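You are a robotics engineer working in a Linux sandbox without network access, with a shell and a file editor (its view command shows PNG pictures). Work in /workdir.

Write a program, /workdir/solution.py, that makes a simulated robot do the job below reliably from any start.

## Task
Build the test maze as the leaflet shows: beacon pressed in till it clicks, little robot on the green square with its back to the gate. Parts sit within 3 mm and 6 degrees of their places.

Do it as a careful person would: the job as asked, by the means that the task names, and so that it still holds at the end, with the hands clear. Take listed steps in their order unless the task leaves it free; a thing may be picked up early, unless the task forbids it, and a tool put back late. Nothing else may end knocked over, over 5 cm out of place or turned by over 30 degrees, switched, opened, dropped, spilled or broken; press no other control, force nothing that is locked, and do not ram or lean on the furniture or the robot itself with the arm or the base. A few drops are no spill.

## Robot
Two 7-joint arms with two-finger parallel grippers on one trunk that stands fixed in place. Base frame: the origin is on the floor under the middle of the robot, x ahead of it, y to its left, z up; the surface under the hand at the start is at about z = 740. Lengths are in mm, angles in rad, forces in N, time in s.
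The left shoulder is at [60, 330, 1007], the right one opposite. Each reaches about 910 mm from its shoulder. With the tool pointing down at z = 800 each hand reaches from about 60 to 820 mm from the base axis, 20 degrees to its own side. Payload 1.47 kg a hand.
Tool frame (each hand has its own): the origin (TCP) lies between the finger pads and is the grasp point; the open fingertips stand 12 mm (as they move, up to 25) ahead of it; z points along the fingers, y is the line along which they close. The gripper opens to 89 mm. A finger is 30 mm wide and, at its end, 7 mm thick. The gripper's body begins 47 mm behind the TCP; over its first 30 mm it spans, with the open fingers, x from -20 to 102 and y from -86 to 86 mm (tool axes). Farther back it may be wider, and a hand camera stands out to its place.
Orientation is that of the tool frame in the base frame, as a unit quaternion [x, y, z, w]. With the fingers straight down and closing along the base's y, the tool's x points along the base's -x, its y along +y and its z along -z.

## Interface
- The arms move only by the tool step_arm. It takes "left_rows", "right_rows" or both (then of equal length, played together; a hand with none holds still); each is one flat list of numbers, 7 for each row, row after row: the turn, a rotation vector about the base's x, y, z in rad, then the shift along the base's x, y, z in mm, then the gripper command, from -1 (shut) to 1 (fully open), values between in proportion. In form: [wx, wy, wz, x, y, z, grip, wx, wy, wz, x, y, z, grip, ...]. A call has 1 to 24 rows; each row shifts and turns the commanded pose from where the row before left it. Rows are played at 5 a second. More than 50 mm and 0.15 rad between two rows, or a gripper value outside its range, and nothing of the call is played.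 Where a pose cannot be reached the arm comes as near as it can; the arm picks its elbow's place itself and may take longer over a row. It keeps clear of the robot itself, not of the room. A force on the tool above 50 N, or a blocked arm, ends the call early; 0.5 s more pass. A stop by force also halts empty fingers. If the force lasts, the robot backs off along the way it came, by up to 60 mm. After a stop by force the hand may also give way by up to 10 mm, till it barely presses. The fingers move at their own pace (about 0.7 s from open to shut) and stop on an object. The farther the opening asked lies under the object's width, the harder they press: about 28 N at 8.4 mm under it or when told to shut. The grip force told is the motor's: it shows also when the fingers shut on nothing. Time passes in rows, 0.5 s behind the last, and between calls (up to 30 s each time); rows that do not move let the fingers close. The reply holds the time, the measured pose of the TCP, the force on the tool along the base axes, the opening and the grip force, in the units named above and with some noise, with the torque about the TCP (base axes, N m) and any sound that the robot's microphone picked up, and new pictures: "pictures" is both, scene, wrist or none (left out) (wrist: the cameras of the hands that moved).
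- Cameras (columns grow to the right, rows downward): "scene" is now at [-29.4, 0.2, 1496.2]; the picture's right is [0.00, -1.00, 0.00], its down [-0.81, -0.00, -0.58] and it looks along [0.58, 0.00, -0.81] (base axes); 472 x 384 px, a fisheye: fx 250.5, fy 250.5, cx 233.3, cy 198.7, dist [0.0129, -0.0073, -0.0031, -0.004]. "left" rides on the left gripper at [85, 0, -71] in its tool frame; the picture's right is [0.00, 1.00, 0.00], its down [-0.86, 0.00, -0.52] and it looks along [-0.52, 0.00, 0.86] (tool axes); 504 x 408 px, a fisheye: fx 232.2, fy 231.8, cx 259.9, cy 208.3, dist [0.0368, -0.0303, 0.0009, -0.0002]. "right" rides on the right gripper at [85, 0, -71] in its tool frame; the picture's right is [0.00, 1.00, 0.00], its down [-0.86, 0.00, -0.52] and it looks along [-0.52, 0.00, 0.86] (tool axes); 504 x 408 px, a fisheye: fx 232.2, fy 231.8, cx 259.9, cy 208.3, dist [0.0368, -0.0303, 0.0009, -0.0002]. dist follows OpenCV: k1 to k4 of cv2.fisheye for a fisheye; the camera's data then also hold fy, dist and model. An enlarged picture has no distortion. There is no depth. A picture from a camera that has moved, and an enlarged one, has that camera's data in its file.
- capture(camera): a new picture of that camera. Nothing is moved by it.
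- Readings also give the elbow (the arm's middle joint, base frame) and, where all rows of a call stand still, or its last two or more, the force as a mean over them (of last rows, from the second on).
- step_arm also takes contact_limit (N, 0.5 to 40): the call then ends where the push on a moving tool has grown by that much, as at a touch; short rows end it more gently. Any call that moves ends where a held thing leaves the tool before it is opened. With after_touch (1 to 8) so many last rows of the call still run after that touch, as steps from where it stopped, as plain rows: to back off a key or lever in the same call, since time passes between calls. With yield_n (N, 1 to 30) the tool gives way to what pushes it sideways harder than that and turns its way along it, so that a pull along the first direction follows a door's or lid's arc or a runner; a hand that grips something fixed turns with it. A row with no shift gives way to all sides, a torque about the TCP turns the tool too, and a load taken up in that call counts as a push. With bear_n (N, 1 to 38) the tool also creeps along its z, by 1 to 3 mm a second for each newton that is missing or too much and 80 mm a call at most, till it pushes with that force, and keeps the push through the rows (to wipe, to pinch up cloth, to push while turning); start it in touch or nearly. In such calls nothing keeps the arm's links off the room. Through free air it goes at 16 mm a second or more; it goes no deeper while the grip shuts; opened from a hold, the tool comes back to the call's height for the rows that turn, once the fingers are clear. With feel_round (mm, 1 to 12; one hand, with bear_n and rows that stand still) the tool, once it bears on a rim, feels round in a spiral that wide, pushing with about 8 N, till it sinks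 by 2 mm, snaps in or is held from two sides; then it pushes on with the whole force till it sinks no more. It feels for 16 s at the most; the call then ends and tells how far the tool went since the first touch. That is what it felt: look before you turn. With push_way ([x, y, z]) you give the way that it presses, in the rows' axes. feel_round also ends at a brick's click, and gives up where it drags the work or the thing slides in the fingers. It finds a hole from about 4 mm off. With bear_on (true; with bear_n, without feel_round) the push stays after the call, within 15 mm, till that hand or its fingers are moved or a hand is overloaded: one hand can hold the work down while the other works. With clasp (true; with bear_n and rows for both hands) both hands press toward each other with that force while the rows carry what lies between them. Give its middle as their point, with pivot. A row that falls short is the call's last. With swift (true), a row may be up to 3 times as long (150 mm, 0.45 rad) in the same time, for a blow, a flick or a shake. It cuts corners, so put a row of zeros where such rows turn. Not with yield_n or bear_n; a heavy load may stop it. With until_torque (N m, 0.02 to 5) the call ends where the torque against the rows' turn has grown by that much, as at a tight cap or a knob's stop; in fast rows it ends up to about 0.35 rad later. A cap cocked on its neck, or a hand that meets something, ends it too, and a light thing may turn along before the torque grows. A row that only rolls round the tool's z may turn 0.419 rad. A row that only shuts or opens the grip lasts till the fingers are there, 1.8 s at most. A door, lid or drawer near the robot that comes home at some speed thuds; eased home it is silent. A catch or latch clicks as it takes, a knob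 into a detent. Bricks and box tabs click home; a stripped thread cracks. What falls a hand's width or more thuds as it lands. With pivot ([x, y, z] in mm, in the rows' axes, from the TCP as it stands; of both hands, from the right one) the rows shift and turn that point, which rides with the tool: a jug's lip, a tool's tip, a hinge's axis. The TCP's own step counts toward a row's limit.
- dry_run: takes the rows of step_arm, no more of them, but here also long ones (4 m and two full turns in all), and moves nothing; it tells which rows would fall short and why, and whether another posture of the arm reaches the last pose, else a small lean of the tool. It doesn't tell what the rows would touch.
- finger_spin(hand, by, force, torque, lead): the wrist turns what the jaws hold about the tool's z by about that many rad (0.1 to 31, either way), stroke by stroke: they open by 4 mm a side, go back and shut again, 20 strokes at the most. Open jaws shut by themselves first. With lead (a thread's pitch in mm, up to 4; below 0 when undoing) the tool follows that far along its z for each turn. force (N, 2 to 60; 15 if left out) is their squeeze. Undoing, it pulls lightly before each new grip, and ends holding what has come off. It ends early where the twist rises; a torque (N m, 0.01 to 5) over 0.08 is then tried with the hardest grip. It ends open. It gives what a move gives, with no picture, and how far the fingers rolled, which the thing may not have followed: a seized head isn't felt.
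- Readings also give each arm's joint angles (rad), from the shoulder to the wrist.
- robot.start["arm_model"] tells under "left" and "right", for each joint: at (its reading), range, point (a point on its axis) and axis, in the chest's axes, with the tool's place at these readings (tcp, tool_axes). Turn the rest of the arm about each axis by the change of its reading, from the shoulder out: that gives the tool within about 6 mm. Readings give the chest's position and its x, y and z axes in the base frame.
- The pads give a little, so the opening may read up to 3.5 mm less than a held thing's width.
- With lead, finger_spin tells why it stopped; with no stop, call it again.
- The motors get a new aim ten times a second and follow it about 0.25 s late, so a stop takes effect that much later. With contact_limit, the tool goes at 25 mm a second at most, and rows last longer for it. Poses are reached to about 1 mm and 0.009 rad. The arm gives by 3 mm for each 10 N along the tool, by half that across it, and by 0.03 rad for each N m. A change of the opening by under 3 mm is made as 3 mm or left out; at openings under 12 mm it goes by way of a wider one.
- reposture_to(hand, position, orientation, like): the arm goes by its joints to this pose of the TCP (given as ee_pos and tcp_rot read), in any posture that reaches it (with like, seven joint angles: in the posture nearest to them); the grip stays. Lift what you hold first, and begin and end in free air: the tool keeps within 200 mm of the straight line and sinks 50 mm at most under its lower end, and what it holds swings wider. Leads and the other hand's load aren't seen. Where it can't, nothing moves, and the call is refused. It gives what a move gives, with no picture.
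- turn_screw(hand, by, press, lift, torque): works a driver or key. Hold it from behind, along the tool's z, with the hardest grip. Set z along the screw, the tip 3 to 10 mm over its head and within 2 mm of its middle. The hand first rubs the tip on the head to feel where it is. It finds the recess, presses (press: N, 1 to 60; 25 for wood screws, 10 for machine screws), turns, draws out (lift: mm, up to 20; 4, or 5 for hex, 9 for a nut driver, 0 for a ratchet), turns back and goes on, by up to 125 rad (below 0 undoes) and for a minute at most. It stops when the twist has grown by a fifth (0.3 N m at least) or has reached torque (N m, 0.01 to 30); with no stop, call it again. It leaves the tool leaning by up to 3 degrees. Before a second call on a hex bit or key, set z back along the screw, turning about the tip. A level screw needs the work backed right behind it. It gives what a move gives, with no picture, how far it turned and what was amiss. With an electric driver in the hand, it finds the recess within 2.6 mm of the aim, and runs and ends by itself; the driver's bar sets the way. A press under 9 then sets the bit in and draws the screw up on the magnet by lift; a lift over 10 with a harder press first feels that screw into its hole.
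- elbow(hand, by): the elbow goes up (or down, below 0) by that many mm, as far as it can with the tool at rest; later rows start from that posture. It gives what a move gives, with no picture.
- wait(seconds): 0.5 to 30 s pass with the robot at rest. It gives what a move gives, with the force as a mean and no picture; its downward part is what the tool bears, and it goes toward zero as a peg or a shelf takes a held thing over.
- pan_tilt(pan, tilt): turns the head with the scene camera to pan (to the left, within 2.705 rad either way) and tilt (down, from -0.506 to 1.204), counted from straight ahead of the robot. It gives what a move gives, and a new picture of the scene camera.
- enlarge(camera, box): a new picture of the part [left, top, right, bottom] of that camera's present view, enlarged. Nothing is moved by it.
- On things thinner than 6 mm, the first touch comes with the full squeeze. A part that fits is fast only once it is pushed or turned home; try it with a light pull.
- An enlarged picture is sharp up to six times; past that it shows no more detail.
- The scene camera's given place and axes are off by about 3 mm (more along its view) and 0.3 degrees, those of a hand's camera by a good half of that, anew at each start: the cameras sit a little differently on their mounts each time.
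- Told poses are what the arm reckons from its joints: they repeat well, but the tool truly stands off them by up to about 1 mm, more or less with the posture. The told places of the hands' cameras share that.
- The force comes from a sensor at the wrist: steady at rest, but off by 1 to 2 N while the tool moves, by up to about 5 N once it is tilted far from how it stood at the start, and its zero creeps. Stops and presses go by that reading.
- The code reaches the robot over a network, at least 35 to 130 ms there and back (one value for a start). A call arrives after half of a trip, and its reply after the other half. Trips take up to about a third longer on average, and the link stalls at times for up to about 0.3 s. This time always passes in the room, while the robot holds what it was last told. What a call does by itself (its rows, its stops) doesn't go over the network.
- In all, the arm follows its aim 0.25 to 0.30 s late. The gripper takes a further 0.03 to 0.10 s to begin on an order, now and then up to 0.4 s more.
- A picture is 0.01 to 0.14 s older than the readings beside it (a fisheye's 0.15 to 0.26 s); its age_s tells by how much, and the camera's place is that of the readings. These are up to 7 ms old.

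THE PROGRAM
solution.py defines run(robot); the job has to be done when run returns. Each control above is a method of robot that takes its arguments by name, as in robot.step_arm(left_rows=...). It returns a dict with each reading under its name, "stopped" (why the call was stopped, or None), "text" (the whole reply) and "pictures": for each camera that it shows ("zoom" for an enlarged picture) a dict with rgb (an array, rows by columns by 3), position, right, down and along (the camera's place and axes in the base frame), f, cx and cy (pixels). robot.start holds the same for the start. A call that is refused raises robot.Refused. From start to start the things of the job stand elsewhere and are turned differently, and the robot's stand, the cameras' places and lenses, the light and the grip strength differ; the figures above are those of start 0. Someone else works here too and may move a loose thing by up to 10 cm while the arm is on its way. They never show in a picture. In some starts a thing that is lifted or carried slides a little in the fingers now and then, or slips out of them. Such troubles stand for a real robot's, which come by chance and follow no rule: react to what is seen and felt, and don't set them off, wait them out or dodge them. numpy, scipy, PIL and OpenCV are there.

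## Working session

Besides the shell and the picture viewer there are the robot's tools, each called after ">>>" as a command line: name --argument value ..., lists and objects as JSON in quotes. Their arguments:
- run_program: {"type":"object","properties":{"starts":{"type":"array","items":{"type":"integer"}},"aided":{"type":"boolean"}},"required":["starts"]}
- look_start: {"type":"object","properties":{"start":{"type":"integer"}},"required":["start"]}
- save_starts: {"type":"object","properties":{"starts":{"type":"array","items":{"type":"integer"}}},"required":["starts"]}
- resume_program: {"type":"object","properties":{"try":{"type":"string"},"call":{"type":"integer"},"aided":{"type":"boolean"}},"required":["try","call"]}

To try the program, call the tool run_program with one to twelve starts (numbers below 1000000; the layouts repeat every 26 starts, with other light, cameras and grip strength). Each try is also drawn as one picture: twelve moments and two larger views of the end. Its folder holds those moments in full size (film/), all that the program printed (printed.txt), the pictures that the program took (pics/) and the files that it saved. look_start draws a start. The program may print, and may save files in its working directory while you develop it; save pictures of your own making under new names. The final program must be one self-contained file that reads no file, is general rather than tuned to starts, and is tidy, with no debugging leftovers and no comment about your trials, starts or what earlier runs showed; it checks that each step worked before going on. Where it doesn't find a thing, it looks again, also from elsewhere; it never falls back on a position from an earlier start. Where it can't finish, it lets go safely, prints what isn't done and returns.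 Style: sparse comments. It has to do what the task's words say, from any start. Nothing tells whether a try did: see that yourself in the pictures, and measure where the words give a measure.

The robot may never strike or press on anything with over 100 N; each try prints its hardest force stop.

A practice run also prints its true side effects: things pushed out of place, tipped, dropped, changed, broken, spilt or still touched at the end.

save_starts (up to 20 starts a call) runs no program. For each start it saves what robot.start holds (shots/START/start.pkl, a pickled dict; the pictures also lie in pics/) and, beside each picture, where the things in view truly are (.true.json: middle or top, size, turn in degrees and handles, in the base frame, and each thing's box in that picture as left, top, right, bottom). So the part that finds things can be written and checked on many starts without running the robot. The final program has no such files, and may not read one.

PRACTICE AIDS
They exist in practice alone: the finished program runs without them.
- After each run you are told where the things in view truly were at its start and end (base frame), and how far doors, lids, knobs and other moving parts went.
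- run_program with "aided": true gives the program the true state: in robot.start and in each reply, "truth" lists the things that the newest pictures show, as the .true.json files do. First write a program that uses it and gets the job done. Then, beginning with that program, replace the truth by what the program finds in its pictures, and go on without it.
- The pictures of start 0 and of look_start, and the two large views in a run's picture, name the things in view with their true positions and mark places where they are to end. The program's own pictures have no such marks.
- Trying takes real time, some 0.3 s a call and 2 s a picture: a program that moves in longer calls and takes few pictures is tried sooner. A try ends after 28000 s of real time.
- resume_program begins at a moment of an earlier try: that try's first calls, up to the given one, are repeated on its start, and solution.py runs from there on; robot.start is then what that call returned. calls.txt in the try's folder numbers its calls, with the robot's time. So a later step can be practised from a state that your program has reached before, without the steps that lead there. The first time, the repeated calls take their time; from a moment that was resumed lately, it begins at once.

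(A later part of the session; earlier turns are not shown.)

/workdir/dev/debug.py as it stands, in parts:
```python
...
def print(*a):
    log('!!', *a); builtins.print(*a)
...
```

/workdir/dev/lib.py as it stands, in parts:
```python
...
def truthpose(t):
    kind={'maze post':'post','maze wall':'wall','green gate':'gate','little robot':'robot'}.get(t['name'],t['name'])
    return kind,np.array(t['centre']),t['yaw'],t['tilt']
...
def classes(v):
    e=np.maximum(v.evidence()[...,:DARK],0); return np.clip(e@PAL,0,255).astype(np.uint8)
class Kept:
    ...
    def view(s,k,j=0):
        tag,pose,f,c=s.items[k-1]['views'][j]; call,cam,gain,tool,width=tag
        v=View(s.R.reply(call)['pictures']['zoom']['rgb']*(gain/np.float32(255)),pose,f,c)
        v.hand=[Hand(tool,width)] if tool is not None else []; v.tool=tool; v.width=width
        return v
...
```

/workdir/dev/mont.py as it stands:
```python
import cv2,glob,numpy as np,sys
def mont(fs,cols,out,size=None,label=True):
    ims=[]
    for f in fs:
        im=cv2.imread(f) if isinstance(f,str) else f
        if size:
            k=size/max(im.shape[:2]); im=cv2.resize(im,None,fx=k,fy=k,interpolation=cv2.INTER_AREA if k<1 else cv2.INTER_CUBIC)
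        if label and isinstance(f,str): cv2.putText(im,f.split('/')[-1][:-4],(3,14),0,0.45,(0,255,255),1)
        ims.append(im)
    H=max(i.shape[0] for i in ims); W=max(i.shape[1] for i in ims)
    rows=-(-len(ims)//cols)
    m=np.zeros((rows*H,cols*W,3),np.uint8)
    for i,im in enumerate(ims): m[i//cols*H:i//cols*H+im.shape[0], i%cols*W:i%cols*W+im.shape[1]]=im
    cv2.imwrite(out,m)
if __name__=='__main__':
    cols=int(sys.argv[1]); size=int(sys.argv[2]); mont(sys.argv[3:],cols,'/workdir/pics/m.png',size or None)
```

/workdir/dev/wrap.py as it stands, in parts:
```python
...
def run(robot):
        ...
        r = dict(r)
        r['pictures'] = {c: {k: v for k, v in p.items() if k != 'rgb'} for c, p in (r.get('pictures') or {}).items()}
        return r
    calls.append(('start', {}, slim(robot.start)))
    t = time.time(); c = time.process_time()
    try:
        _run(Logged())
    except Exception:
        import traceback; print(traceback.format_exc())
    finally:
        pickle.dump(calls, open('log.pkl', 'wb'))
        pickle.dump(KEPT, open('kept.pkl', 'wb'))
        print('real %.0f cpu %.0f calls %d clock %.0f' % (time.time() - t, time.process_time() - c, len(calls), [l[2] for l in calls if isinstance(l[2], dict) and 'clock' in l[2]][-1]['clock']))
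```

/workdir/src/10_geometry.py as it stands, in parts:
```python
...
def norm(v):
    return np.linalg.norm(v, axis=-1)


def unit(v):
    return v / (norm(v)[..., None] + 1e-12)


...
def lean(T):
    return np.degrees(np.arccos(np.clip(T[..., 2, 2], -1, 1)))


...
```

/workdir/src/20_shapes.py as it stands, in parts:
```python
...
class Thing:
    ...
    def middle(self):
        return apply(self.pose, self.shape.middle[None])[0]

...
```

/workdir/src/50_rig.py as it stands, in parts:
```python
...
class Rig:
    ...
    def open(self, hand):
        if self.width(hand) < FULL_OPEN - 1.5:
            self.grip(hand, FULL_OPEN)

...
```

>>> run_program --starts '[58,59,60,61,62,63,64]' --aided true

```text
start 58: the program ran to its end; ended at 420 s after 275 calls; force stops 0; side effects: maze beacon is still touched; picture: runs/025_start58/film.png
truly, at the start (base frame, mm): maze post middle [477.0, 379.0, 763.0], turned -88.0 degrees; maze post middle [561.0, 311.0, 748.0], turned -16.0 degrees; maze post middle [729.0, 344.0, 763.0], turned -134.0 degrees; maze post middle [569.0, 530.0, 763.0], turned 99.0 degrees; maze post middle [717.0, 298.0, 763.0], turned 80.0 degrees; maze post middle [527.0, 502.0, 763.0], turned 78.0 degrees; maze wall middle [537.0, -134.0, 758.0], turned 1.0 degrees; maze wall middle [724.0, -320.0, 758.0], turned -17.0 degrees; maze wall middle [611.0, -316.0, 758.0], turned -32.0 degrees; maze wall middle [358.0, 29.0, 758.0], turned -20.0 degrees; maze wall middle [853.0, -232.0, 758.0], turned 85.0 degrees; maze wall middle [797.0, -265.0, 758.0], turned -114.0 degrees; green gate middle [416.0, -160.0, 758.0], turned 0.0 degrees; little robot middle [700.0, 568.0, 766.0], turned -45.0 degrees; beacon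 middle [397.0, 303.0, 752.0], turned -28.0 degrees; post holder middle [600.0, 400.0, 748.0], turned -90.0 degrees
truly, at the end (base frame, mm): maze post middle [574.0, 100.0, 768.0], turned -90.0 degrees; maze post middle [574.0, 16.0, 768.0], turned 180.0 degrees; maze post middle [658.0, 100.0, 768.0], turned -90.0 degrees; maze post middle [658.0, 184.0, 768.0], turned 90.0 degrees; maze post middle [658.0, 16.0, 768.0], turned -90.0 degrees; maze post middle [574.0, 184.0, 768.0], turned 90.0 degrees; maze wall middle [537.0, -134.0, 758.0], turned 1.0 degrees; maze wall middle [724.0, -320.0, 758.0], turned -17.0 degrees; maze wall middle [611.0, -316.0, 758.0], turned -32.0 degrees; maze wall middle [358.0, 29.0, 758.0], turned -20.0 degrees; maze wall middle [853.0, -232.0, 758.0], turned 85.0 degrees; maze wall middle [797.0, -265.0, 758.0], turned -114.0 degrees; green gate middle [416.0, -160.0, 758.0], turned 0.0 degrees; little robot middle [700.0, 568.0, 766.0], turned -45.0 degrees; beacon middle [701.0, 236.0, 846.0], turned 96.0 degrees; maze leaflet middle [890.0, 143.0, 873.0], turned -91.0 degrees
The post slipped out.
The beacon sits badly in the hand.
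Traceback (most recent call last):
  File "solution.py", line 2433, in run
    job.build()
    ~~~~~~~~~^^
  File "solution.py", line 2394, in build
    if not self.advance():
           ~~~~~~~~~~~~^^
  File "solution.py", line 2364, in advance
    self.unload()
    ~~~~~~~~~~~^^
  File "solution.py", line 2162, in unload
    self.load = self.planner.unloading(self.load, self.held()[0].pose, self.scene.things())
                ~~~~~~~~~~~~~~~~~~~~~~^^^^^^^^^^^^^^^^^^^^^^^^^^^^^^^^^^^^^^^^^^^^^^^^^^^^^
  File "solution.py", line 1667, in unloading
    for move in self.set_asides(load.kind, picks, others, rests):
                ~~~~~~~~~~~~~~~^^^^^^^^^^^^^^^^^^^^^^^^^^^^^^^^^
  File "solution.py", line 1660, in set_asides
    return self.moves(kind, picks, self.spots(kind, rests, others), others, False)
           ~~~~~~~~~~^^^^^^^^^^^^^^^^^^^^^^^^^^^^^^^^^^^^^^^^^^^^^^^^^^^^^^^^^^^^^
  File "solution.py", line 1635, in moves
    option.cost += self.reach(HANDS[k], picks.tool[option.pick], others)[1] - picks.ease[option.pick].min(1)
                                        ^^^^^^^^^^
AttributeError: 'Batch' object has no attribute 'tool'

During handling of the above exception, another exception occurred:

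Traceback (most recent call last):
  File "solution.py", line 2497, in run
    _run(Logged())
    ~~~~^^^^^^^^^^
  File "solution.py", line 2435, in run
    job.leave()
    ~~~~~~~~~^^
  File "solution.py", line 2414, in leave
    action()
    ~~~~~~^^
  File "solution.py", line 2162, in unload
    self.load = self.planner.unloading(self.load, self.held()[0].pose, self.scene.things())
                ~~~~~~~~~~~~~~~~~~~~~~^^^^^^^^^^^^^^^^^^^^^^^^^^^^^^^^^^^^^^^^^^^^^^^^^^^^^
  File "solution.py", line 1667, in unloading
    for move in self.set_asides(load.kind, picks, others, rests):
                ~~~~~~~~~~~~~~~^^^^^^^^^^^^^^^^^^^^^^^^^^^^^^^^^
  File "solution.py", line 1660, in set_asides
    return self.moves(kind, picks, self.spots(kind, rests, others), others, False)
           ~~~~~~~~~~^^^^^^^^^^^^^^^^^^^^^^^^^^^^^^^^^^^^^^^^^^^^^^^^^^^^^^^^^^^^^
  File "solution.py", line 1635, in moves
    option.cost += self.reach(HANDS[k], picks.tool[option.pick], others)[1] - picks.ease[option.pick].min(1)
                                        ^^^^^^^^^^
AttributeError: 'Batch' object has no attribute 'tool'

real 405 cpu 51 calls 276 clock 420

start 59: the program ran to its end; ended at 948 s after 571 calls; force stops 0; side effects: none; picture: runs/025_start59/film.png
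truly, at the start (base frame, mm): maze post middle [553.0, 448.0, 763.0], turned 9.0 degrees; maze post middle [702.0, 546.0, 763.0], turned -108.0 degrees; maze post middle [701.0, 268.0, 763.0], turned -66.0 degrees; maze post middle [740.0, 467.0, 763.0], turned -23.0 degrees; maze post middle [640.0, 457.0, 763.0], turned 139.0 degrees; maze post middle [781.0, -52.0, 763.0], turned 88.0 degrees; maze wall middle [470.0, -317.0, 745.0], turned 170.0 degrees; maze wall middle [414.0, 65.0, 758.0], turned 26.0 degrees; maze wall middle [835.0, -159.0, 758.0], turned -95.0 degrees; maze wall middle [396.0, -124.0, 758.0], turned -45.0 degrees; maze wall middle [898.0, -238.0, 758.0], turned -114.0 degrees; maze wall middle [568.0, -380.0, 758.0], turned -70.0 degrees; green gate middle [616.0, -175.0, 765.0], turned -83.0 degrees; little robot middle [790.0, 406.0, 766.0], turned 173.0 degrees; beacon middle [377.0, 257.0, 752.0], turned 92.0 degrees; post holder middle [600.0, 350.0, 748.0], turned -90.0 degrees
truly, at the end (base frame, mm): maze post middle [658.0, 50.0, 768.0], turned 0.0 degrees; maze post middle [574.0, 134.0, 768.0], turned -180.0 degrees; maze post middle [574.0, -34.0, 768.0], turned 0.0 degrees; maze post middle [658.0, 134.0, 768.0], turned 0.0 degrees; maze post middle [574.0, 50.0, 768.0], turned 90.0 degrees; maze post middle [658.0, -34.0, 768.0], turned 90.0 degrees; maze wall middle [659.0, -76.0, 773.0], turned -90.0 degrees; maze wall middle [659.0, 176.0, 773.0], turned 90.0 degrees; maze wall middle [617.0, 50.0, 773.0], turned 0.0 degrees; maze wall middle [533.0, 134.0, 773.0], turned 0.0 degrees; maze wall middle [574.0, 9.0, 773.0], turned -90.0 degrees; maze wall middle [659.0, 93.0, 773.0], turned 90.0 degrees; green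 gate middle [490.0, 176.0, 773.0], turned -90.0 degrees; little robot middle [533.0, 177.0, 781.0], turned -90.0 degrees; beacon middle [700.0, 176.0, 781.0], turned -120.0 degrees
real 745 cpu 80 calls 572 clock 948

start 60: the program ran to its end; ended at 1298 s after 813 calls; force stops 0; side effects: none; picture: runs/025_start60/film.png
truly, at the start (base frame, mm): maze post middle [577.0, 467.0, 763.0], turned 73.0 degrees; maze post middle [622.0, 217.0, 763.0], turned 28.0 degrees; maze post middle [407.0, -20.0, 763.0], turned 45.0 degrees; maze post middle [428.0, 356.0, 763.0], turned -85.0 degrees; maze post middle [427.0, 175.0, 763.0], turned -16.0 degrees; maze post middle [510.0, 513.0, 763.0], turned -2.0 degrees; maze wall middle [351.0, -146.0, 758.0], turned 17.0 degrees; maze wall middle [672.0, -438.0, 758.0], turned 90.0 degrees; maze wall middle [534.0, -370.0, 745.0], turned -170.0 degrees; maze wall middle [780.0, -168.0, 758.0], turned 109.0 degrees; maze wall middle [811.0, -281.0, 758.0], turned -1.0 degrees; maze wall middle [527.0, -403.0, 758.0], turned 4.0 degrees; green gate middle [374.0, -352.0, 758.0], turned 143.0 degrees; little robot middle [354.0, 144.0, 766.0], turned 17.0 degrees; beacon middle [658.0, 0.0, 781.0], turned 60.0 degrees; post holder middle [600.0, 300.0, 748.0], turned -90.0 degrees
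truly, at the end (base frame, mm): maze post middle [658.0, 84.0, 768.0], turned 1.0 degrees; maze post middle [574.0, -84.0, 768.0], turned 0.0 degrees; maze post middle [658.0, 0.0, 768.0], turned 90.0 degrees; maze post middle [574.0, 0.0, 768.0], turned -180.0 degrees; maze post middle [658.0, -84.0, 768.0], turned -90.0 degrees; maze post middle [574.0, 84.0, 768.0], turned -1.0 degrees; maze wall middle [658.0, 126.0, 773.0], turned 90.0 degrees; maze wall middle [658.0, -126.0, 773.0], turned -90.0 degrees; maze wall middle [617.0, 0.0, 773.0], turned 180.0 degrees; maze wall middle [574.0, -42.0, 773.0], turned 90.0 degrees; maze wall middle [659.0, 42.0, 773.0], turned 90.0 degrees; maze wall middle [532.0, 84.0, 773.0], turned 0.0 degrees; green gate middle [490.0, 126.0, 773.0], turned 90.0 degrees; little robot middle [534.0, 125.0, 781.0], turned -90.0 degrees; beacon middle [700.0, 126.0, 781.0], turned 83.0 degrees
No way was found to bring a post.
A view is out of reach.
No way was found to bring a post.
A view is out of reach.
The wall slipped out.
The robot slipped out.
The gate slipped out.
A view is out of reach.
A gate is not to be seen.
real 1066 cpu 155 calls 814 clock 1298

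start 61: the program ran to its end; ended at 992 s after 613 calls; force stops 0; side effects: none; picture: runs/025_start61/film.png
truly, at the start (base frame, mm): maze post middle [376.0, 324.0, 763.0], turned 68.0 degrees; maze post middle [396.0, 21.0, 763.0], turned -17.0 degrees; maze post middle [407.0, 170.0, 763.0], turned 24.0 degrees; maze post middle [769.0, 302.0, 763.0], turned -112.0 degrees; maze post middle [471.0, 317.0, 763.0], turned 159.0 degrees; maze post middle [532.0, 347.0, 763.0], turned 18.0 degrees; maze wall middle [336.0, -390.0, 758.0], turned 155.0 degrees; maze wall middle [414.0, -199.0, 758.0], turned -79.0 degrees; maze wall middle [527.0, -429.0, 758.0], turned -137.0 degrees; maze wall middle [770.0, -254.0, 758.0], turned -173.0 degrees; maze wall middle [647.0, -457.0, 758.0], turned -17.0 degrees; maze wall middle [885.0, -303.0, 758.0], turned -112.0 degrees; green gate middle [440.0, -351.0, 758.0], turned 112.0 degrees; little robot middle [389.0, 252.0, 766.0], turned 176.0 degrees; beacon middle [578.0, 151.0, 752.0], turned -102.0 degrees; post holder middle [600.0, 250.0, 748.0], turned -90.0 degrees
truly, at the end (base frame, mm): maze post middle [658.0, 34.0, 768.0], turned -180.0 degrees; maze post middle [574.0, -134.0, 768.0], turned -91.0 degrees; maze post middle [658.0, -134.0, 768.0], turned 0.0 degrees; maze post middle [658.0, -50.0, 768.0], turned -90.0 degrees; maze post middle [574.0, -50.0, 768.0], turned -180.0 degrees; maze post middle [574.0, 34.0, 768.0], turned 0.0 degrees; maze wall middle [617.0, -50.0, 773.0], turned -1.0 degrees; maze wall middle [658.0, 76.0, 773.0], turned 90.0 degrees; maze wall middle [575.0, -92.0, 773.0], turned -90.0 degrees; maze wall middle [533.0, 34.0, 773.0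], turned 0.0 degrees; maze wall middle [658.0, -176.0, 773.0], turned 90.0 degrees; maze wall middle [659.0, -8.0, 773.0], turned -90.0 degrees; green gate middle [490.0, 76.0, 773.0], turned -90.0 degrees; little robot middle [535.0, 76.0, 781.0], turned -91.0 degrees; beacon middle [700.0, 76.0, 781.0], turned -138.0 degrees
The post slipped out.
The post slipped out.
real 815 cpu 103 calls 614 clock 992

start 62: the program ran to its end; ended at 198 s after 135 calls; force stops 0; side effects: none; picture: runs/025_start62/film.png
truly, at the start (base frame, mm): maze post middle [602.0, 392.0, 763.0], turned 58.0 degrees; maze post middle [532.0, 430.0, 763.0], turned -30.0 degrees; maze post middle [736.0, 245.0, 763.0], turned 23.0 degrees; maze post middle [463.0, 442.0, 763.0], turned 0.0 degrees; maze post middle [419.0, 102.0, 763.0], turned 51.0 degrees; maze post middle [623.0, 206.0, 766.0], turned 52.0 degrees; maze wall middle [543.0, -217.0, 758.0], turned 17.0 degrees; maze wall middle [394.0, -329.0, 758.0], turned 91.0 degrees; maze wall middle [717.0, -210.0, 758.0], turned 6.0 degrees; maze wall middle [394.0, -180.0, 758.0], turned 140.0 degrees; maze wall middle [753.0, -335.0, 766.0], turned -176.0 degrees; maze wall middle [713.0, -408.0, 758.0], turned -163.0 degrees; green gate middle [400.0, -80.0, 758.0], turned -91.0 degrees; little robot middle [654.0, 491.0, 766.0], turned -14.0 degrees; beacon middle [780.0, 160.0, 752.0], turned -94.0 degrees; post holder middle [600.0, 300.0, 748.0], turned -90.0 degrees
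truly, at the end (base frame, mm): maze post middle [574.0, 0.0, 768.0], turned 90.0 degrees; maze post middle [658.0, 84.0, 768.0], turned 0.0 degrees; maze post middle [658.0, 0.0, 768.0], turned 0.0 degrees; maze post middle [574.0, 84.0, 768.0], turned 0.0 degrees; maze post middle [419.0, 102.0, 763.0], turned 51.0 degrees; maze post middle [623.0, 206.0, 766.0], turned 52.0 degrees; maze wall middle [543.0, -217.0, 758.0], turned 17.0 degrees; maze wall middle [394.0, -329.0, 758.0], turned 91.0 degrees; maze wall middle [717.0, -210.0, 758.0], turned 6.0 degrees; maze wall middle [394.0, -180.0, 758.0], turned 140.0 degrees; maze wall middle [753.0, -335.0, 766.0], turned -176.0 degrees; maze wall middle [713.0, -408.0, 758.0], turned -163.0 degrees; green gate middle [400.0, -80.0, 758.0], turned -91.0 degrees; little robot middle [654.0, 491.0, 766.0], turned -14.0 degrees; beacon middle [780.0, 160.0, 752.0], turned -94.0 degrees; maze leaflet middle [911.0, 5.0, 873.0], turned -89.0 degrees
The post does not show well in the hand.
Traceback (most recent call last):
  File "solution.py", line 2433, in run
    job.build()
    ~~~~~~~~~^^
  File "solution.py", line 2394, in build
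    if not self.advance():
           ~~~~~~~~~~~~^^
  File "solution.py", line 2364, in advance
    self.unload()
    ~~~~~~~~~~~^^
  File "solution.py", line 2162, in unload
    self.load = self.planner.unloading(self.load, self.held()[0].pose, self.scene.things())
                ~~~~~~~~~~~~~~~~~~~~~~^^^^^^^^^^^^^^^^^^^^^^^^^^^^^^^^^^^^^^^^^^^^^^^^^^^^^
  File "solution.py", line 1667, in unloading
    for move in self.set_asides(load.kind, picks, others, rests):
                ~~~~~~~~~~~~~~~^^^^^^^^^^^^^^^^^^^^^^^^^^^^^^^^^
  File "solution.py", line 1660, in set_asides
    return self.moves(kind, picks, self.spots(kind, rests, others), others, False)
           ~~~~~~~~~~^^^^^^^^^^^^^^^^^^^^^^^^^^^^^^^^^^^^^^^^^^^^^^^^^^^^^^^^^^^^^
  File "solution.py", line 1635, in moves
    option.cost += self.reach(HANDS[k], picks.tool[option.pick], others)[1] - picks.ease[option.pick].min(1)
                                        ^^^^^^^^^^
AttributeError: 'Batch' object has no attribute 'tool'

During handling of the above exception, another exception occurred:

Traceback (most recent call last):
  File "solution.py", line 2497, in run
    _run(Logged())
    ~~~~^^^^^^^^^^
  File "solution.py", line 2435, in run
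    job.leave()
    ~~~~~~~~~^^
  File "solution.py", line 2414, in leave
    action()
    ~~~~~~^^
  File "solution.py", line 2162, in unload
    self.load = self.planner.unloading(self.load, self.held()[0].pose, self.scene.things())
                ~~~~~~~~~~~~~~~~~~~~~~^^^^^^^^^^^^^^^^^^^^^^^^^^^^^^^^^^^^^^^^^^^^^^^^^^^^^
  File "solution.py", line 1667, in unloading
    for move in self.set_asides(load.kind, picks, others, rests):
                ~~~~~~~~~~~~~~~^^^^^^^^^^^^^^^^^^^^^^^^^^^^^^^^^
  File "solution.py", line 1660, in set_asides
    return self.moves(kind, picks, self.spots(kind, rests, others), others, False)
           ~~~~~~~~~~^^^^^^^^^^^^^^^^^^^^^^^^^^^^^^^^^^^^^^^^^^^^^^^^^^^^^^^^^^^^^
  File "solution.py", line 1635, in moves
    option.cost += self.reach(HANDS[k], picks.tool[option.pick], others)[1] - picks.ease[option.pick].min(1)
                                        ^^^^^^^^^^
AttributeError: 'Batch' object has no attribute 'tool'

real 228 cpu 32 calls 136 clock 198

start 63: the program ran to its end; ended at 895 s after 587 calls; force stops 0; side effects: none; picture: runs/025_start63/film.png
truly, at the start (base frame, mm): maze post middle [569.0, 329.0, 763.0], turned 28.0 degrees; maze post middle [802.0, 150.0, 763.0], turned -149.0 degrees; maze post middle [462.0, 189.0, 763.0], turned 153.0 degrees; maze post middle [443.0, 81.0, 763.0], turned 128.0 degrees; maze post middle [795.0, 197.0, 763.0], turned 173.0 degrees; maze post middle [759.0, 115.0, 763.0], turned 65.0 degrees; maze wall middle [589.0, -325.0, 758.0], turned -23.0 degrees; maze wall middle [691.0, -315.0, 758.0], turned -139.0 degrees; maze wall middle [375.0, -202.0, 758.0], turned -99.0 degrees; maze wall middle [412.0, -451.0, 758.0], turned 6.0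 degrees; maze wall middle [642.0, -531.0, 758.0], turned 120.0 degrees; maze wall middle [876.0, -440.0, 758.0], turned -118.0 degrees; green gate middle [506.0, -319.0, 745.0], turned 32.0 degrees; little robot middle [375.0, -21.0, 766.0], turned 71.0 degrees; beacon middle [439.0, 233.0, 752.0], turned -171.0 degrees; wall holder middle [615.0, -400.0, 747.0], turned -90.0 degrees
truly, at the end (base frame, mm): maze post middle [574.0, -16.0, 768.0], turned 0.0 degrees; maze post middle [658.0, -100.0, 768.0], turned -90.0 degrees; maze post middle [574.0, -100.0, 768.0], turned 90.0 degrees; maze post middle [658.0, -184.0, 768.0], turned 90.0 degrees; maze post middle [658.0, -16.0, 768.0], turned 180.0 degrees; maze post middle [574.0, -184.0, 768.0], turned -2.0 degrees; maze wall middle [658.0, -58.0, 773.0], turned 91.0 degrees; maze wall middle [533.0, -15.0, 773.0], turned -180.0 degrees; maze wall middle [659.0, 26.0, 773.0], turned -90.0 degrees; maze wall middle [575.0, -142.0, 773.0], turned 90.0 degrees; maze wall middle [658.0, -226.0, 773.0], turned -90.0 degrees; maze wall middle [617.0, -100.0, 773.0], turned 180.0 degrees; green gate middle [506.0, -319.0, 745.0], turned 32.0 degrees; little robot middle [375.0, -21.0, 766.0], turned 71.0 degrees; beacon middle [700.0, 26.0, 781.0], turned 179.0 degrees
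A view is out of reach.
A robot is not to be seen.
A view is out of reach.
A robot is not to be seen.
A view is out of reach.
A robot is not to be seen.
Not in place: 1 x robot, 1 x gate.
real 745 cpu 109 calls 588 clock 895

start 64: the program ran to its end; ended at 996 s after 604 calls; force stops 0; side effects: none; picture: runs/025_start64/film.png
truly, at the start (base frame, mm): maze post middle [778.0, 445.0, 763.0], turned 125.0 degrees; maze post middle [533.0, 557.0, 763.0], turned 26.0 degrees; maze post middle [550.0, 448.0, 763.0], turned -61.0 degrees; maze post middle [335.0, 367.0, 763.0], turned 141.0 degrees; maze post middle [345.0, 85.0, 763.0], turned 29.0 degrees; maze post middle [435.0, -25.0, 763.0], turned 92.0 degrees; maze wall middle [484.0, -157.0, 758.0], turned 157.0 degrees; maze wall middle [443.0, -253.0, 762.0], turned 22.0 degrees; maze wall middle [593.0, -183.0, 745.0], turned 174.0 degrees; maze wall middle [469.0, -319.0, 758.0], turned 179.0 degrees; maze wall middle [696.0, -161.0, 758.0], turned 35.0 degrees; maze wall middle [631.0, -347.0, 758.0], turned 73.0 degrees; green gate middle [338.0, -28.0, 758.0], turned -153.0 degrees; little robot middle [326.0, 179.0, 766.0], turned -53.0 degrees; beacon middle [644.0, 275.0, 752.0], turned 61.0 degrees; post holder middle [600.0, 350.0, 748.0], turned -90.0 degrees
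truly, at the end (base frame, mm): maze post middle [574.0, 50.0, 768.0], turned 90.0 degrees; maze post middle [574.0, 134.0, 768.0], turned 0.0 degrees; maze post middle [658.0, 134.0, 768.0], turned -90.0 degrees; maze post middle [658.0, 50.0, 768.0], turned -90.0 degrees; maze post middle [574.0, -34.0, 768.0], turned 180.0 degrees; maze post middle [658.0, -34.0, 768.0], turned 0.0 degrees; maze wall middle [659.0, 176.0, 773.0], turned 90.0 degrees; maze wall middle [659.0, 91.0, 773.0], turned -90.0 degrees; maze wall middle [617.0, 50.0, 773.0], turned -180.0 degrees; maze wall middle [575.0, 8.0, 773.0], turned -90.0 degrees; maze wall middle [532.0, 134.0, 773.0], turned 0.0 degrees; maze wall middle [658.0, -76.0, 773.0], turned 90.0 degrees; green gate middle [490.0, 176.0, 773.0], turned 90.0 degrees; little robot middle [533.0, 177.0, 781.0], turned -89.0 degrees; beacon middle [700.0, 176.0, 781.0], turned 83.0 degrees
real 782 cpu 89 calls 605 clock 996
```

```bash
cd /workdir && sed -i "s/import traceback; print(traceback.format_exc())/import traceback; log(traceback.format_exc()); print(traceback.format_exc()[-350:])/" dev/wrap.py; awk '/MOVE beacon/,0' runs/025_start58/debug.txt | cut -c1-200 | head -60; echo ======; tail -90 runs/025_start62/debug.txt | grep -B25 'does not show' | cut -c1-200; echo =====; head -2 runs/025_start63/debug.txt | cut -c1-900;  awk '/MOVE robot/,0' runs/025_start63/debug.txt | grep -v '  board\|placed'| cut -c1-400 | head -40
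```

```text
MOVE beacon at [394, 304, 750] 90 [('left', 24, 0, 4.6)] 364.1
   [k075 inspect c250]
  seen [ 1.2   0.25 -0.21] [-0.24  0.14 -0.15] 0.83
  descend False [-0.14  0.15 -0.15]
   [k077 inspect c253]
  seen [1.64 0.22 0.2 ] [-0.17  0.09 -0.26] 0.82
  descend False [-0.14  0.15  0.34]
  grip 24.0 [0.2 0.2 0.2]
  by joints
  fits [(0.5, 0.76), (2.5, 0.74), (2.6, 0.73), (3.2, 0.73), (3.1, 0.69), (2.3, 0.7)]
  load [ 0.07  0.16 -0.15] [-0.09  0.36  0.1 ] 0.76
   [k078 load c263]
  board [-1.1  -0.93 -0.77] [-0.26 -0.23  0.2 ] 0.69 0.74
   [k079 aim c263]
 aim [ -1.94  -0.23 -52.62] [-0.62 -0.09  0.2 ]
  descend False [-0.38 -0.03  0.03]
  fits [(0.6, 0.9), (10.8, 0.65), (9.9, 0.68), (11.3, 0.67), (3.0, 0.62), (12.8, 0.59)]
  load [ 0.11 -0.06  0.31] [ 0.01 -0.41 -0.01] 0.90
   [k080 load c267]
  board [-0.52  0.38  0.69] [-0.13  0.14 -0.15] 0.74 0.74
   [k081 aim c267]
 aim [-0.01  0.05  0.55] [ 0.28  0.12 -0.15]
 seat 9 [ 0.48 -0.44  8.8 ] [ 0.4 -2.1  0.4] True
      >> the left tool went since the first touch: [0.2, 4.2, -2.2]
  fits [(0.6, 0.5), (30.9, 0.6), (15.6, 0.66), (11.2, 0.79), (18.0, 0.37), (14.2, 0.79)]
  load [-2.18 -0.25 -3.36] [ 0.11 10.25 -0.18] 0.79
   [k082 load c271]
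 felt [ 0.82  4.7  10.49]
  fits [(0.1, 0.9), (0.3, 0.79), (16.2, 0.53), (0.1, 0.76), (5.0, 0.79), (6.8, 0.7)]
  load [ 0.03 -0.08  0.03] [ 0.02 -0.02 -0.04] 0.90
   [k083 load c274]
  board [ 0.04 -0.16  0.07] [ 0.01 -0.05  0.01] 0.81 0.81
   [k084 aim c274]
!! The beacon sits badly in the hand.
!! Traceback (most recent call last):
  File "solution.py", line 2433, in run
    job.build()
    ~~~~~~~~~^^
  File "solution.py", line 2394, in build
    if not self.advance():
           ~~~~~~~~~~~~^^
  File "solution.py", line 2364, in advance
    self.unload()
    ~~~~~~~~~~~^^
  File "solution.py", line 2162, in unload
    self.load = self.planner.unloading(self.load, self.held()[0].pose, self.scene.things())
                ~~~~~~~~~~~~~~~~~~~~~~^^^^^^^^^^^^^^^^^^^^^^^^^^^^^^^^^^^^^^^^^^^^^^^^^^^^^
  File "solution.py", line 1667, in unloading
    for move in self.set_asides(load.kind, picks, others, rests):
                ~~~~~~~~~~~~~~~^^^^^^^^^^^^^^^^^^^^^^^^^^^^^^^^^
  File "solution.py", line 1660, in set_asides
    return self.moves(kind, picks, self.spots(kind, rests, others), others, False)
           ~~~~~~~~~~^^^^^^^^^^^^^^^^^^^^^^^^^^^^^^^^^^^^^^^^^^^^^^^^^^^^^^^^^^^^^
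  File "solution.py", line 1635, in moves
    option.cost += self.reach(HANDS[k], picks.tool[option.pick], others)[1] - picks.ease[option.pick].min(1)
                                        ^^^^^^^^^^
AttributeError: 'Batch' object has no attribute 'tool'

During handling of the above exception, another exception occurred:

======
 aim [  0.6   -0.28 -51.59] [-0.03  0.18 -0.05]
  descend False [ 0.07 -0.08 -0.49]
  fits [(0.1, 0.87), (0.6, 0.78), (1.1, 0.77), (0.2, 0.79), (1.3, 0.77), (2.0, 0.76)]
  load [ 0.03  0.03 -0.03] [ 0.03  0.04 -0.01] 0.87
   [k026 load c113]
  board [ 0.24 -0.13  0.01] [0.04 0.1  0.05] 0.82 0.82
   [k027 aim c113]
 aim [ 0.3  -0.13  0.06] [0.01 0.14 0.05]
 seat 9 [-0.44 -0.26 -0.53] [-0.8  0.2  0.6] True
  release 5.0 26.4
  board [-0.08  0.51 -0.09] [ 0.07 -0.12 -0.  ] 0.86 0.87
   [k028 placed c120]
 placed post [ 0.2  -0.32  0.65] 0.8 0.2 0.95 0.95
MOVE post at [736, 245, 761] 0 [('left', 16, 0, 0.3)] 174.5
   [k030 inspect c123]
  seen [-0.45 -0.26  0.14] [-0.01 -0.01  0.66] 0.73
  descend False [ 0.03  0.41 -0.41]
   [k032 inspect c126]
  seen [-0.44 -0.45  0.47] [0.02 0.   0.47] 0.76
  descend False [-0.17 -0.3   0.17]
  grip 15.9 [-0.1  0.1  0.4]
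  carried None 0.4538183900332411 [-0.06  0.    0.09 -0.   -0.08  0.    0.04]
  fits [(0.3, 0.22), (22.8, 0.17), (25.9, 0.03), (7.8, 0.15), (8.4, 0.29), (8.2, 0.29)]
  load [ 0.29 -0.33 -1.38] [-0.1   9.63 -0.39] 0.29
   [k033 load c135]
!! The post does not show well in the hand.
=====
  board [ 1.37 -0.11 -1.75] [ 0.08 -0.08  0.03] 0.79 0.79
  board [ 1.67 -4.72  0.07] [ 0.06 -0.02 -0.06] 0.41 0.78
MOVE robot at [376, -21, 765] 0 [('left', 24, 0, 0.5)] 721.3
   [k137 inspect c443]
  seen [-1.42  0.02  0.  ] [-0.02  0.01  0.52] 0.46
  descend False [ 0.43 -0.17 -0.23]
   [k139 inspect c446]
MOVE robot at [381, -23, 772] 35 [('left', 24, 0, 1.4)] 734.7
   [k141 inspect c451]
MOVE robot at [376, -21, 765] 0 [('left', 24, 0, 0.5)] 745.9
   [k143 inspect c455]
  seen [-0.99 -0.43 -0.31] [-0.02  0.01  0.21] 0.47
  descend False [-0.24  0.2  -0.09]
   [k145 inspect c458]
!! A view is out of reach.
   [k146 review c466]
!! A robot is not to be seen.
   [k147 survey c504]
survey [ 616.6  -100.4   754.39] ['board', 'leaflet', 'wall holder', 'post holder'] [('gate at [507, -320, 745]', 90, 0.84), ('robot at [376, -22, 766]', 0, 0.67)]
   [k148 review c511]
MOVE robot at [376, -22, 766] 0 [('left', 24, 0, 0.6)] 809.8
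   [k150 inspect c515]
  seen [-0.88  0.88 -0.51] [-0.01  0.04 -0.26] 0.47
  descend False [-0.14  0.45  0.35]
   [k152 inspect c518]
!! A view is out of reach.
   [k153 review c526]
!! A robot is not to be seen.
   [k154 survey c563]
survey [ 616.36 -100.39  754.8 ] ['board', 'leaflet', 'wall holder', 'post holder'] [('gate at [506, -320, 745]', 90, 0.82), ('robot at [376, -21, 766]', 0, 0.69)]
   [k155 review c570]
MOVE robot at [376, -21, 766] 0 [('left', 24, 0, 0.6)] 869.2
   [k157 inspect c574]
  seen [-1.18  0.15 -0.37] [-0.02  0.02 -0.31] 0.45
  descend False [-0.13  0.66 -0.65]
   [k159 inspect c577]
!! A view is out of reach.
   [k160 review c585]
!! A robot is not to be seen.
!! Not in place: 1 x robot, 1 x gate.
!! real 745 cpu 109 calls 588 clock 895
```

```bash
cd /workdir && export OMP_NUM_THREADS=1 && cat > /tmp/a.py <<'E'
exec(open('/workdir/dev/lib.py').read())
K=Kept('025_start63')
for k in (137,139):
    v=K.view(k); cv2.imwrite(f'/tmp/c{k}.png',classes(v))
E
python3 /tmp/a.py; python3 dev/mont.py 3 600 runs/025_start63/k137_inspect.jpg runs/025_start63/k139_inspect.jpg /tmp/c139.png runs/025_start62/k032_inspect.jpg runs/025_start62/k033_load.jpg runs/025_start58/k080_load.jpg runs/025_start58/k082_load.jpg runs/025_start58/k081_aim.jpg runs/025_start58/k078_load.jpg
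```

```text
(no output)
```

View /workdir/pics/m.png

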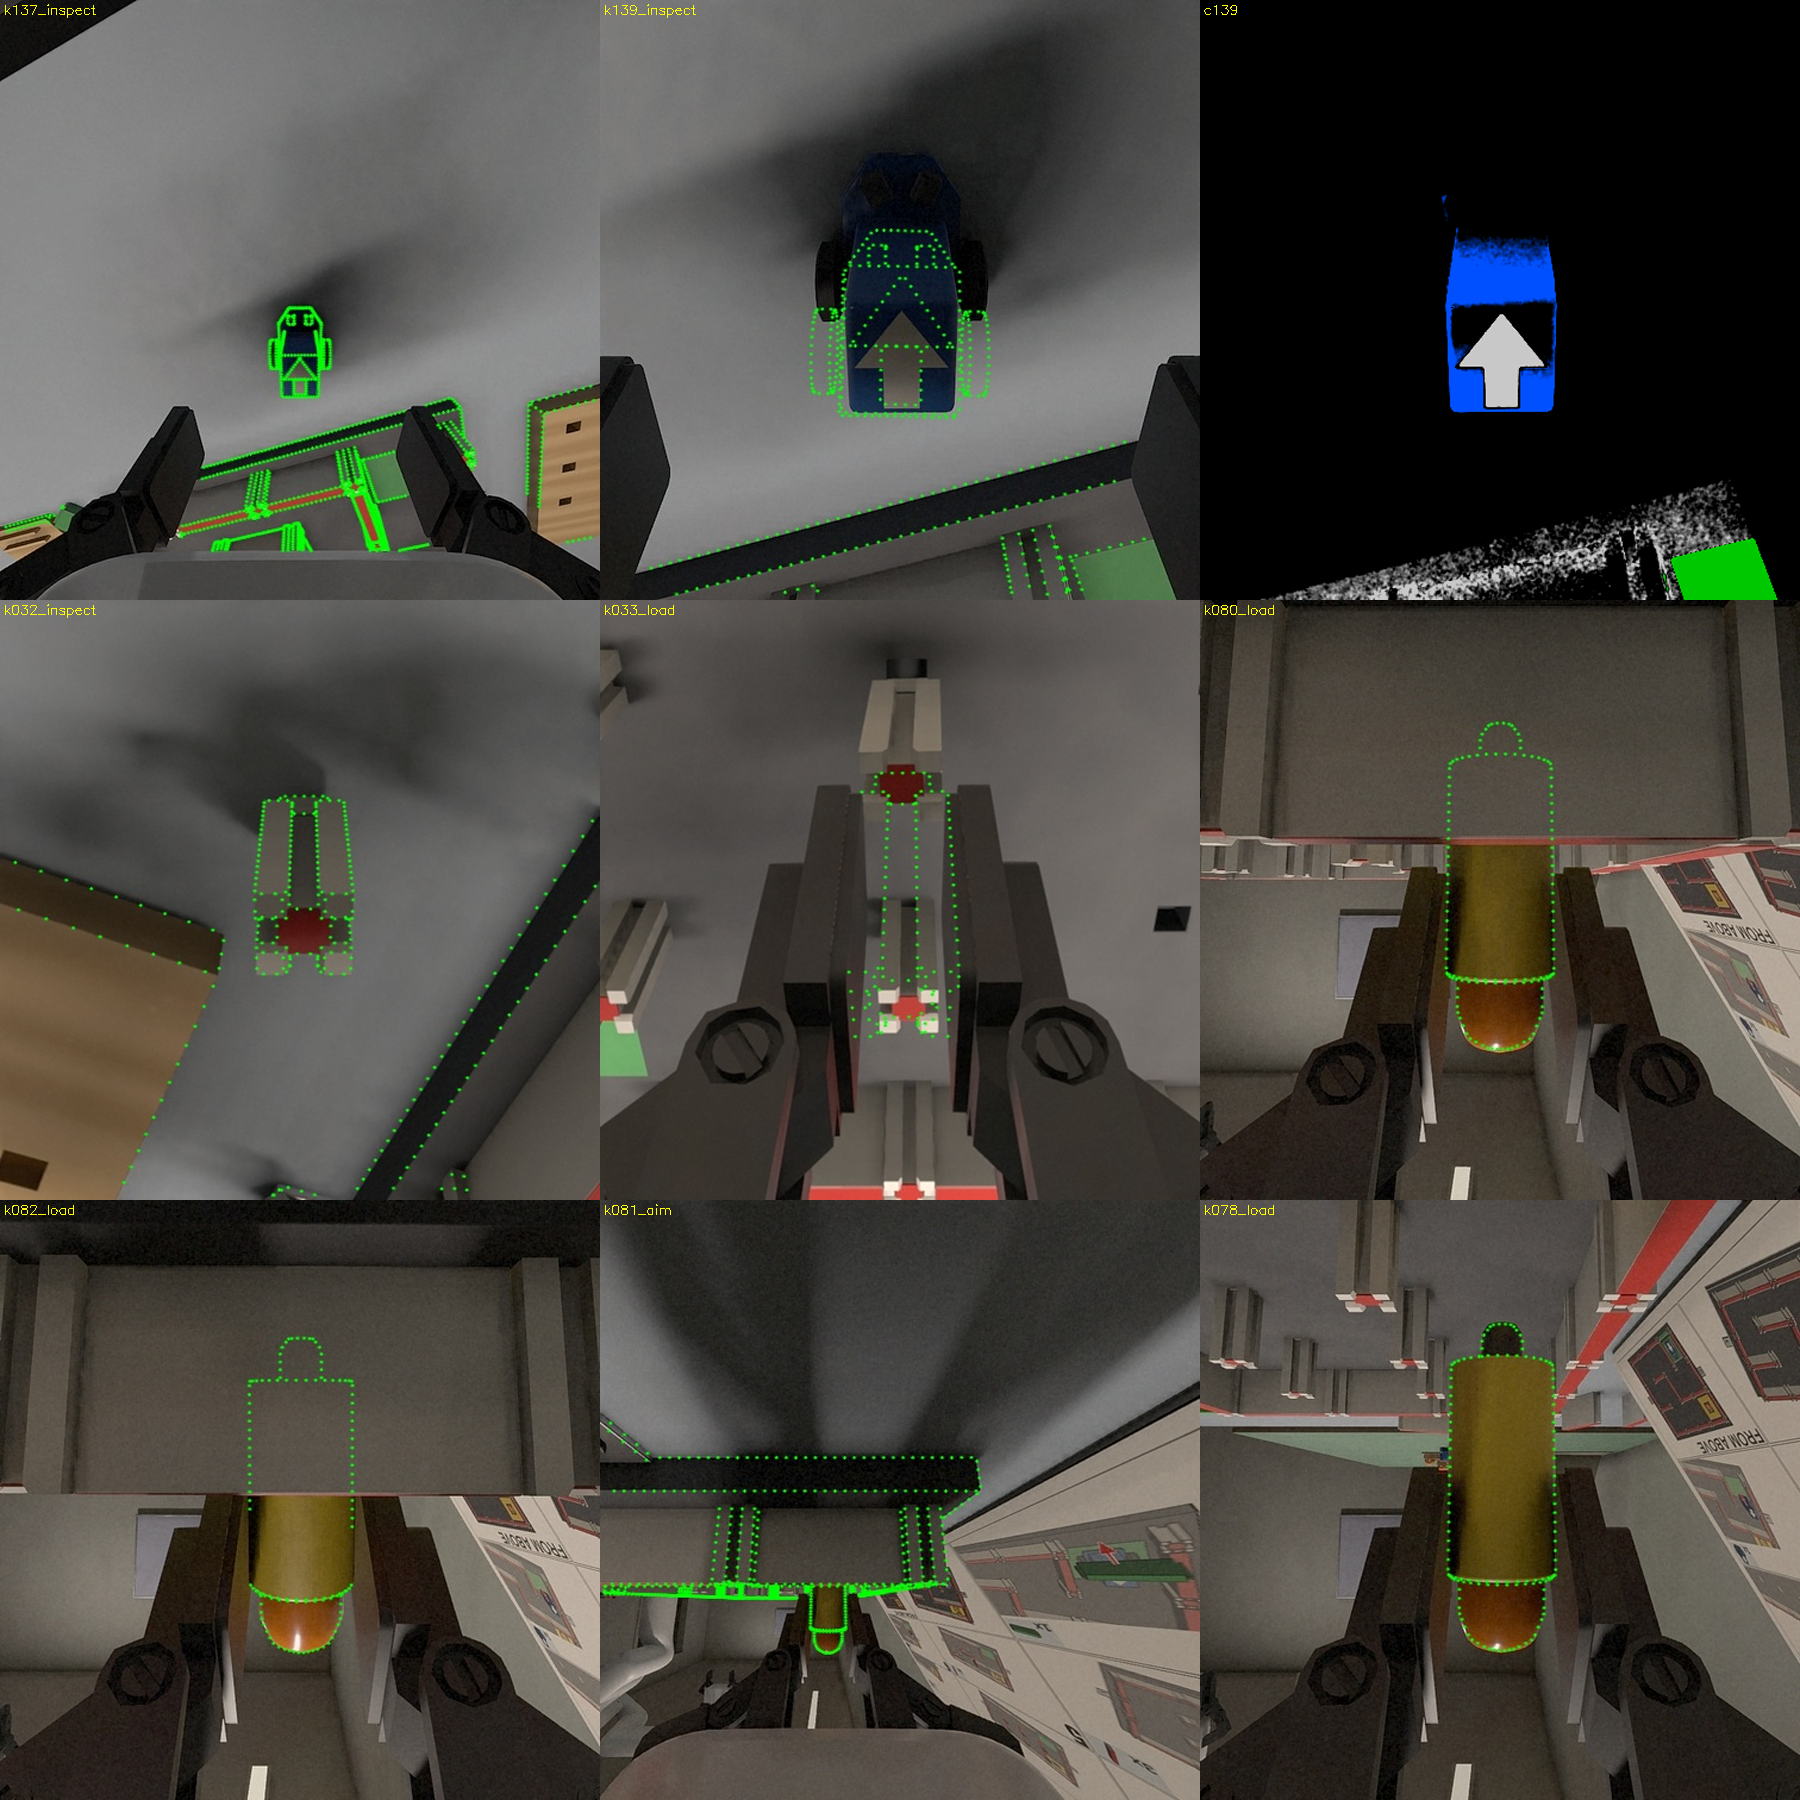

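```bash
cd /workdir && export OMP_NUM_THREADS=1 && cat > dev/acc.py <<'E'
exec(open('/workdir/dev/lib.py').read())
want=sys.argv[2].split(',')
for d in sorted(glob.glob('/workdir/runs/'+sys.argv[1]+'*')):
    K=Kept(d); L=K.R.log
    th=[t for t in L[0][2]['truth'] if 'holder' in t['name']][0]; c=th['centre']
    B=np.array((c[0]+16,c[1]-300,755) if th['name']=='post holder' else (c[0]+1,c[1]+300,755))
    for k,it in enumerate(K.items,1):
        if it['name']=='aim' and it['extra'][1][0] in want:
            kind,pose,_=it['extra'][1]; t=Thing(kind,pose); board=it['extra'][0][1]
            tr=[truthpose(x) for x in L[it['call']][2].get('truth') or []]
            tr=[x for x in tr if x[0]==kind and norm(x[1]-t.middle)<15]
            tool=it['views'][0][0][3]; eye=it['views'][0][1][:3,3]
            print(d[-7:],k,kind,'held err',(t.middle-tr[0][1]).round(1) if tr else None,'tilt',round(float(lean(pose)),1),tr[0][3] if tr else None,'board err',(board[:3,3]-B).round(1),'sight',unit(t.middle-eye).round(1),'z %.0f'%t.middle[2])
E
python3 dev/acc.py 02[45] beacon; grep -h -A12 'MOVE beacon' runs/025*/debug.txt | grep MOVE | tail -0; for s in 59 60 61 63 64; do awk '/MOVE beacon/,/placed beacon/' runs/025_start$s/debug.txt | grep 'MOVE\|seat\|felt\|bear\|>>\|placed beacon' | cut -c1-150; done
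```

```text
start52 67 beacon held err [ 0.1 -1.2 -1.2] tilt 0.5 1 board err [ 0.4  0.3 -0.9] sight [-0.  -1.  -0.1] z 847
start52 69 beacon held err [-0.  -1.9 -1. ] tilt 1.1 0 board err [-0.1  0.  -0.8] sight [-0.  -1.  -0.1] z 796
start53 74 beacon held err [ 1.4 -0.2 -1.5] tilt 0.2 0 board err [ 0.4 -0.3 -1.6] sight [ 1.  -0.  -0.2] z 846
start53 76 beacon held err [ 2.1 -0.3 -1.5] tilt 0.4 1 board err [ 0.1  0.  -1.2] sight [ 1.  -0.  -0.2] z 796
MOVE beacon at [378, 257, 750] 90 [('left', 24, 0, 2.9)] 300.6
 seat 9 [0.56 0.84 0.38] [1.1 0.7 1. ] True
  bear [ 0.3 -0.1 -0.2] [-2.2  0.5  3.7] [ 0.   0.  -2.5]
  bear [ 0.4 -0.2 -0.3] [-2.   0.5  6.5] [-1.2  0.3 -5. ]
  bear [ 0.2 -0.1 -0.3] [-1.3  0.4  8.4] [-2.4  0.7 -7.5]
  bear [ 0.  -0.1 -0.5] [-1.1  0.4 12.2] [ -3.1   1.  -10. ]
      >> heard: snap
  bear [ 0.1  0.5 -1.5] [-1.8  1.3 14.1] [ -3.5   1.3 -12.5]
 placed beacon [0.06 0.2  0.19] 0.4 1.3 0.91 0.91
MOVE beacon at [660, 4, 790] 0 [('right', 24, 0, 1.9)] 29.7
MOVE post at [511, 513, 762] 0 [('left', 16, 0, 0.2)] 64.3
 seat 9 [ 0.27 -0.5   0.16] [-0.4  0.3  0.1] True
MOVE post at [578, 467, 762] 0 [('left', 16, 0, 0.2)] 114.6
 seat 9 [ 0.39 -0.35 -0.08] [0.  0.4 0.3] True
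MOVE post at [428, 356, 762] 0 [('left', 16, 0, 0.3)] 156.6
 seat 9 [0.29 0.18 0.59] [0.  0.2 0.4] True
MOVE post at [623, 217, 762] 0 [('left', 16, 0, 0.3)] 200.5
 seat 9 [ 0.01 -0.31  0.23] [-0.4  0.5 -0.1] True
MOVE post at [427, 175, 762] 0 [('right', 16, 0, 0.3)] 242.6
 seat 9 [0.27 0.28 7.94] [-0.3 -0.3 -0.5] True
      >> the right tool went since the first touch: [-1.5, -0.9, 0.3]
      >> stopped in row 2 (right hand): it sank and bears again, or is held from two sides; the commanded pose is now the measured one
 felt [-0.27 -0.23  0.49]
MOVE wall at [350, -146, 757] 0 [('left', 10, 0, 0.4)] 299.2
MOVE beacon at [659, 2, 790] 0 [('right', 24, 0, 2.0)] 408.7
MOVE post at [407, -20, 762] 0 [('left', 16, 0, 0.4)] 465.0
 seat 9 [ 0.45 -0.   -0.09] [ 0.4  0.1 -0.3] True
MOVE beacon at [399, -276, 750] 90 [('right', 24, 0, 3.3)] 506.0
 seat 9 [0.97 0.22 0.67] [ 0.2 -1.1  1. ] False
  bear [ 0.   0.1 -0.1] [-1.1 -0.3  1.9] [-0.04 -0.04 -2.7 ]
  bear [ 0.1  0.1 -0.3] [-0.9 -1.1  4.8] [-0.44 -0.24 -5.2 ]
  bear [ 0.1  0.  -0.3] [-1.5 -0.9  6.7] [-0.94 -0.74 -7.7 ]
  bear [ 0.   0.  -0.5] [-1.9 -1.8  9.6] [ -1.64  -1.14 -10.2 ]
  bear [-0.1 -0.2 -0.6] [-2.5 -1.6 11.2] [ -2.44  -1.84 -12.7 ]
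  bear [-0.2  0.  -0.9] [-1.9 -1.8 13. ] [ -3.34  -2.24 -15.2 ]
      >> heard: snap
  bear [-0.3 -0.4 -1.8] [ 0.1 -1.1 14.2] [ -3.94  -2.94 -17.7 ]
 placed beacon [ 0.99  0.02 -0.92] 1.6 0.7 0.70 0.65
MOVE beacon at [574, 149, 755] 91 [('left', 72, 0, 8.4), ('left', 24, 0, 2.3)] 447.1
MOVE beacon at [578, 151, 750] 90 [('left', 72, 0, 8.8), ('left', 24, 0, 2.4)] 454.0
MOVE beacon at [576, 425, 750] 90 [('left', 24, 0, 2.6)] 496.3
 seat 9 [1.28 0.69 0.59] [-0.3  0.3  2.2] True
  bear [ 0.2  0.  -0.2] [-1.6  0.5  3.3] [ 0.   0.  -2.5]
  bear [ 0.4  0.  -0.3] [-1.5  0.9  5.6] [-0.8  0.2 -5. ]
  bear [ 0.3  0.1 -0.3] [-1.1  0.4  7.2] [-1.8  0.6 -7.5]
  bear [ 0.3  0.  -0.4] [-3.2  1.3 11.4] [ -2.5   0.7 -10. ]
  bear [-0.2  0.1 -0.8] [-1.1  1.1 12.6] [ -4.1   1.2 -12.5]
      >> heard: snap
  bear [-0.2  0.1 -1.9] [-2.4  1.9 15.6] [ -4.3   1.5 -15. ]
 placed beacon [ 0.63  0.33 -0.79] 0.9 0.7 0.84 0.90
MOVE beacon at [440, 233, 751] 90 [('right', 24, 0, 6.9)] 317.0
 seat 9 [ 1.    0.05 -0.83] [0.  0.3 1.3] True
  bear [ 0.   0.1 -0.1] [-1.8 -1.2  3.8] [ 0.   0.  -2.5]
  bear [-0.2  0.  -0.2] [-1.4 -0.5  5.7] [-0.7 -0.6 -5. ]
  bear [-0.3  0.  -0.3] [-2.4 -1.   8. ] [-1.1 -0.8 -7.5]
  bear [ 0.2  0.2 -0.5] [-3.4 -1.5 11.5] [ -1.8  -1.2 -10. ]
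  bear [-0.4 -0.1 -0.7] [-1.4 -0.1 12.5] [ -3.4  -2.  -12.5]
      >> heard: snap
  bear [-0.4  0.  -1.7] [-3.  -0.9 15.1] [ -3.6  -1.9 -15. ]
 placed beacon [-0.06 -0.03  0.17] 0.2 0.2 0.79 0.79
MOVE beacon at [643, 275, 752] 90 [('left', 24, 0, 5.5), ('right', 24, 0, 8.0)] 304.3
MOVE beacon at [350, -176, 752] 90 [('left', 24, 0, 1.0), ('left', 24, 0, 3.2)] 352.5
MOVE beacon at [425, 449, 751] 90 [('left', 24, 0, 3.5)] 398.0
 seat 9 [ 0.34 -0.41  8.69] [-0.6 -0.4  0.3] True
      >> the left tool went since the first touch: [3.6, 0.2, -1.2]
 felt [ 2.97 -0.1   8.54]
 seat 9 [ 4.63 -0.22  1.23] [-0.9 -0.1  1.9] True
  bear [ 0.2 -0.1 -0.3] [-1.   0.7  3.3] [ 0.   0.  -2.5]
  bear [ 0.1 -0.2 -0.4] [-1.2  0.7  5.6] [-0.6  0.4 -5. ]
  bear [ 0.1  0.  -1. ] [-1.4  0.   8.9] [-1.2  0.9 -7.5]
  bear [ 0.2  0.  -1.2] [-2.5  0.4 11.5] [ -1.9   0.9 -10. ]
      >> heard: snap
  bear [-0.9  0.2 -1.9] [-3.5  1.1 13.4] [ -3.1   1.1 -12.5]
 placed beacon [ 0.86 -0.07 -0.84] 1.4 1.0 0.79 0.80Traceback (most recent call last):
  File "/workdir/dev/acc.py", line 5, in <module>
    th=[t for t in L[0][2]['truth'] if 'holder' in t['name']][0]; c=th['centre']
       ~~~~~~~~~~~~~~~~~~~~~~~~~~~~~~~~~~~~~~~~~~~~~~~~~~~~~~^^^
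IndexError: list index out of range
```

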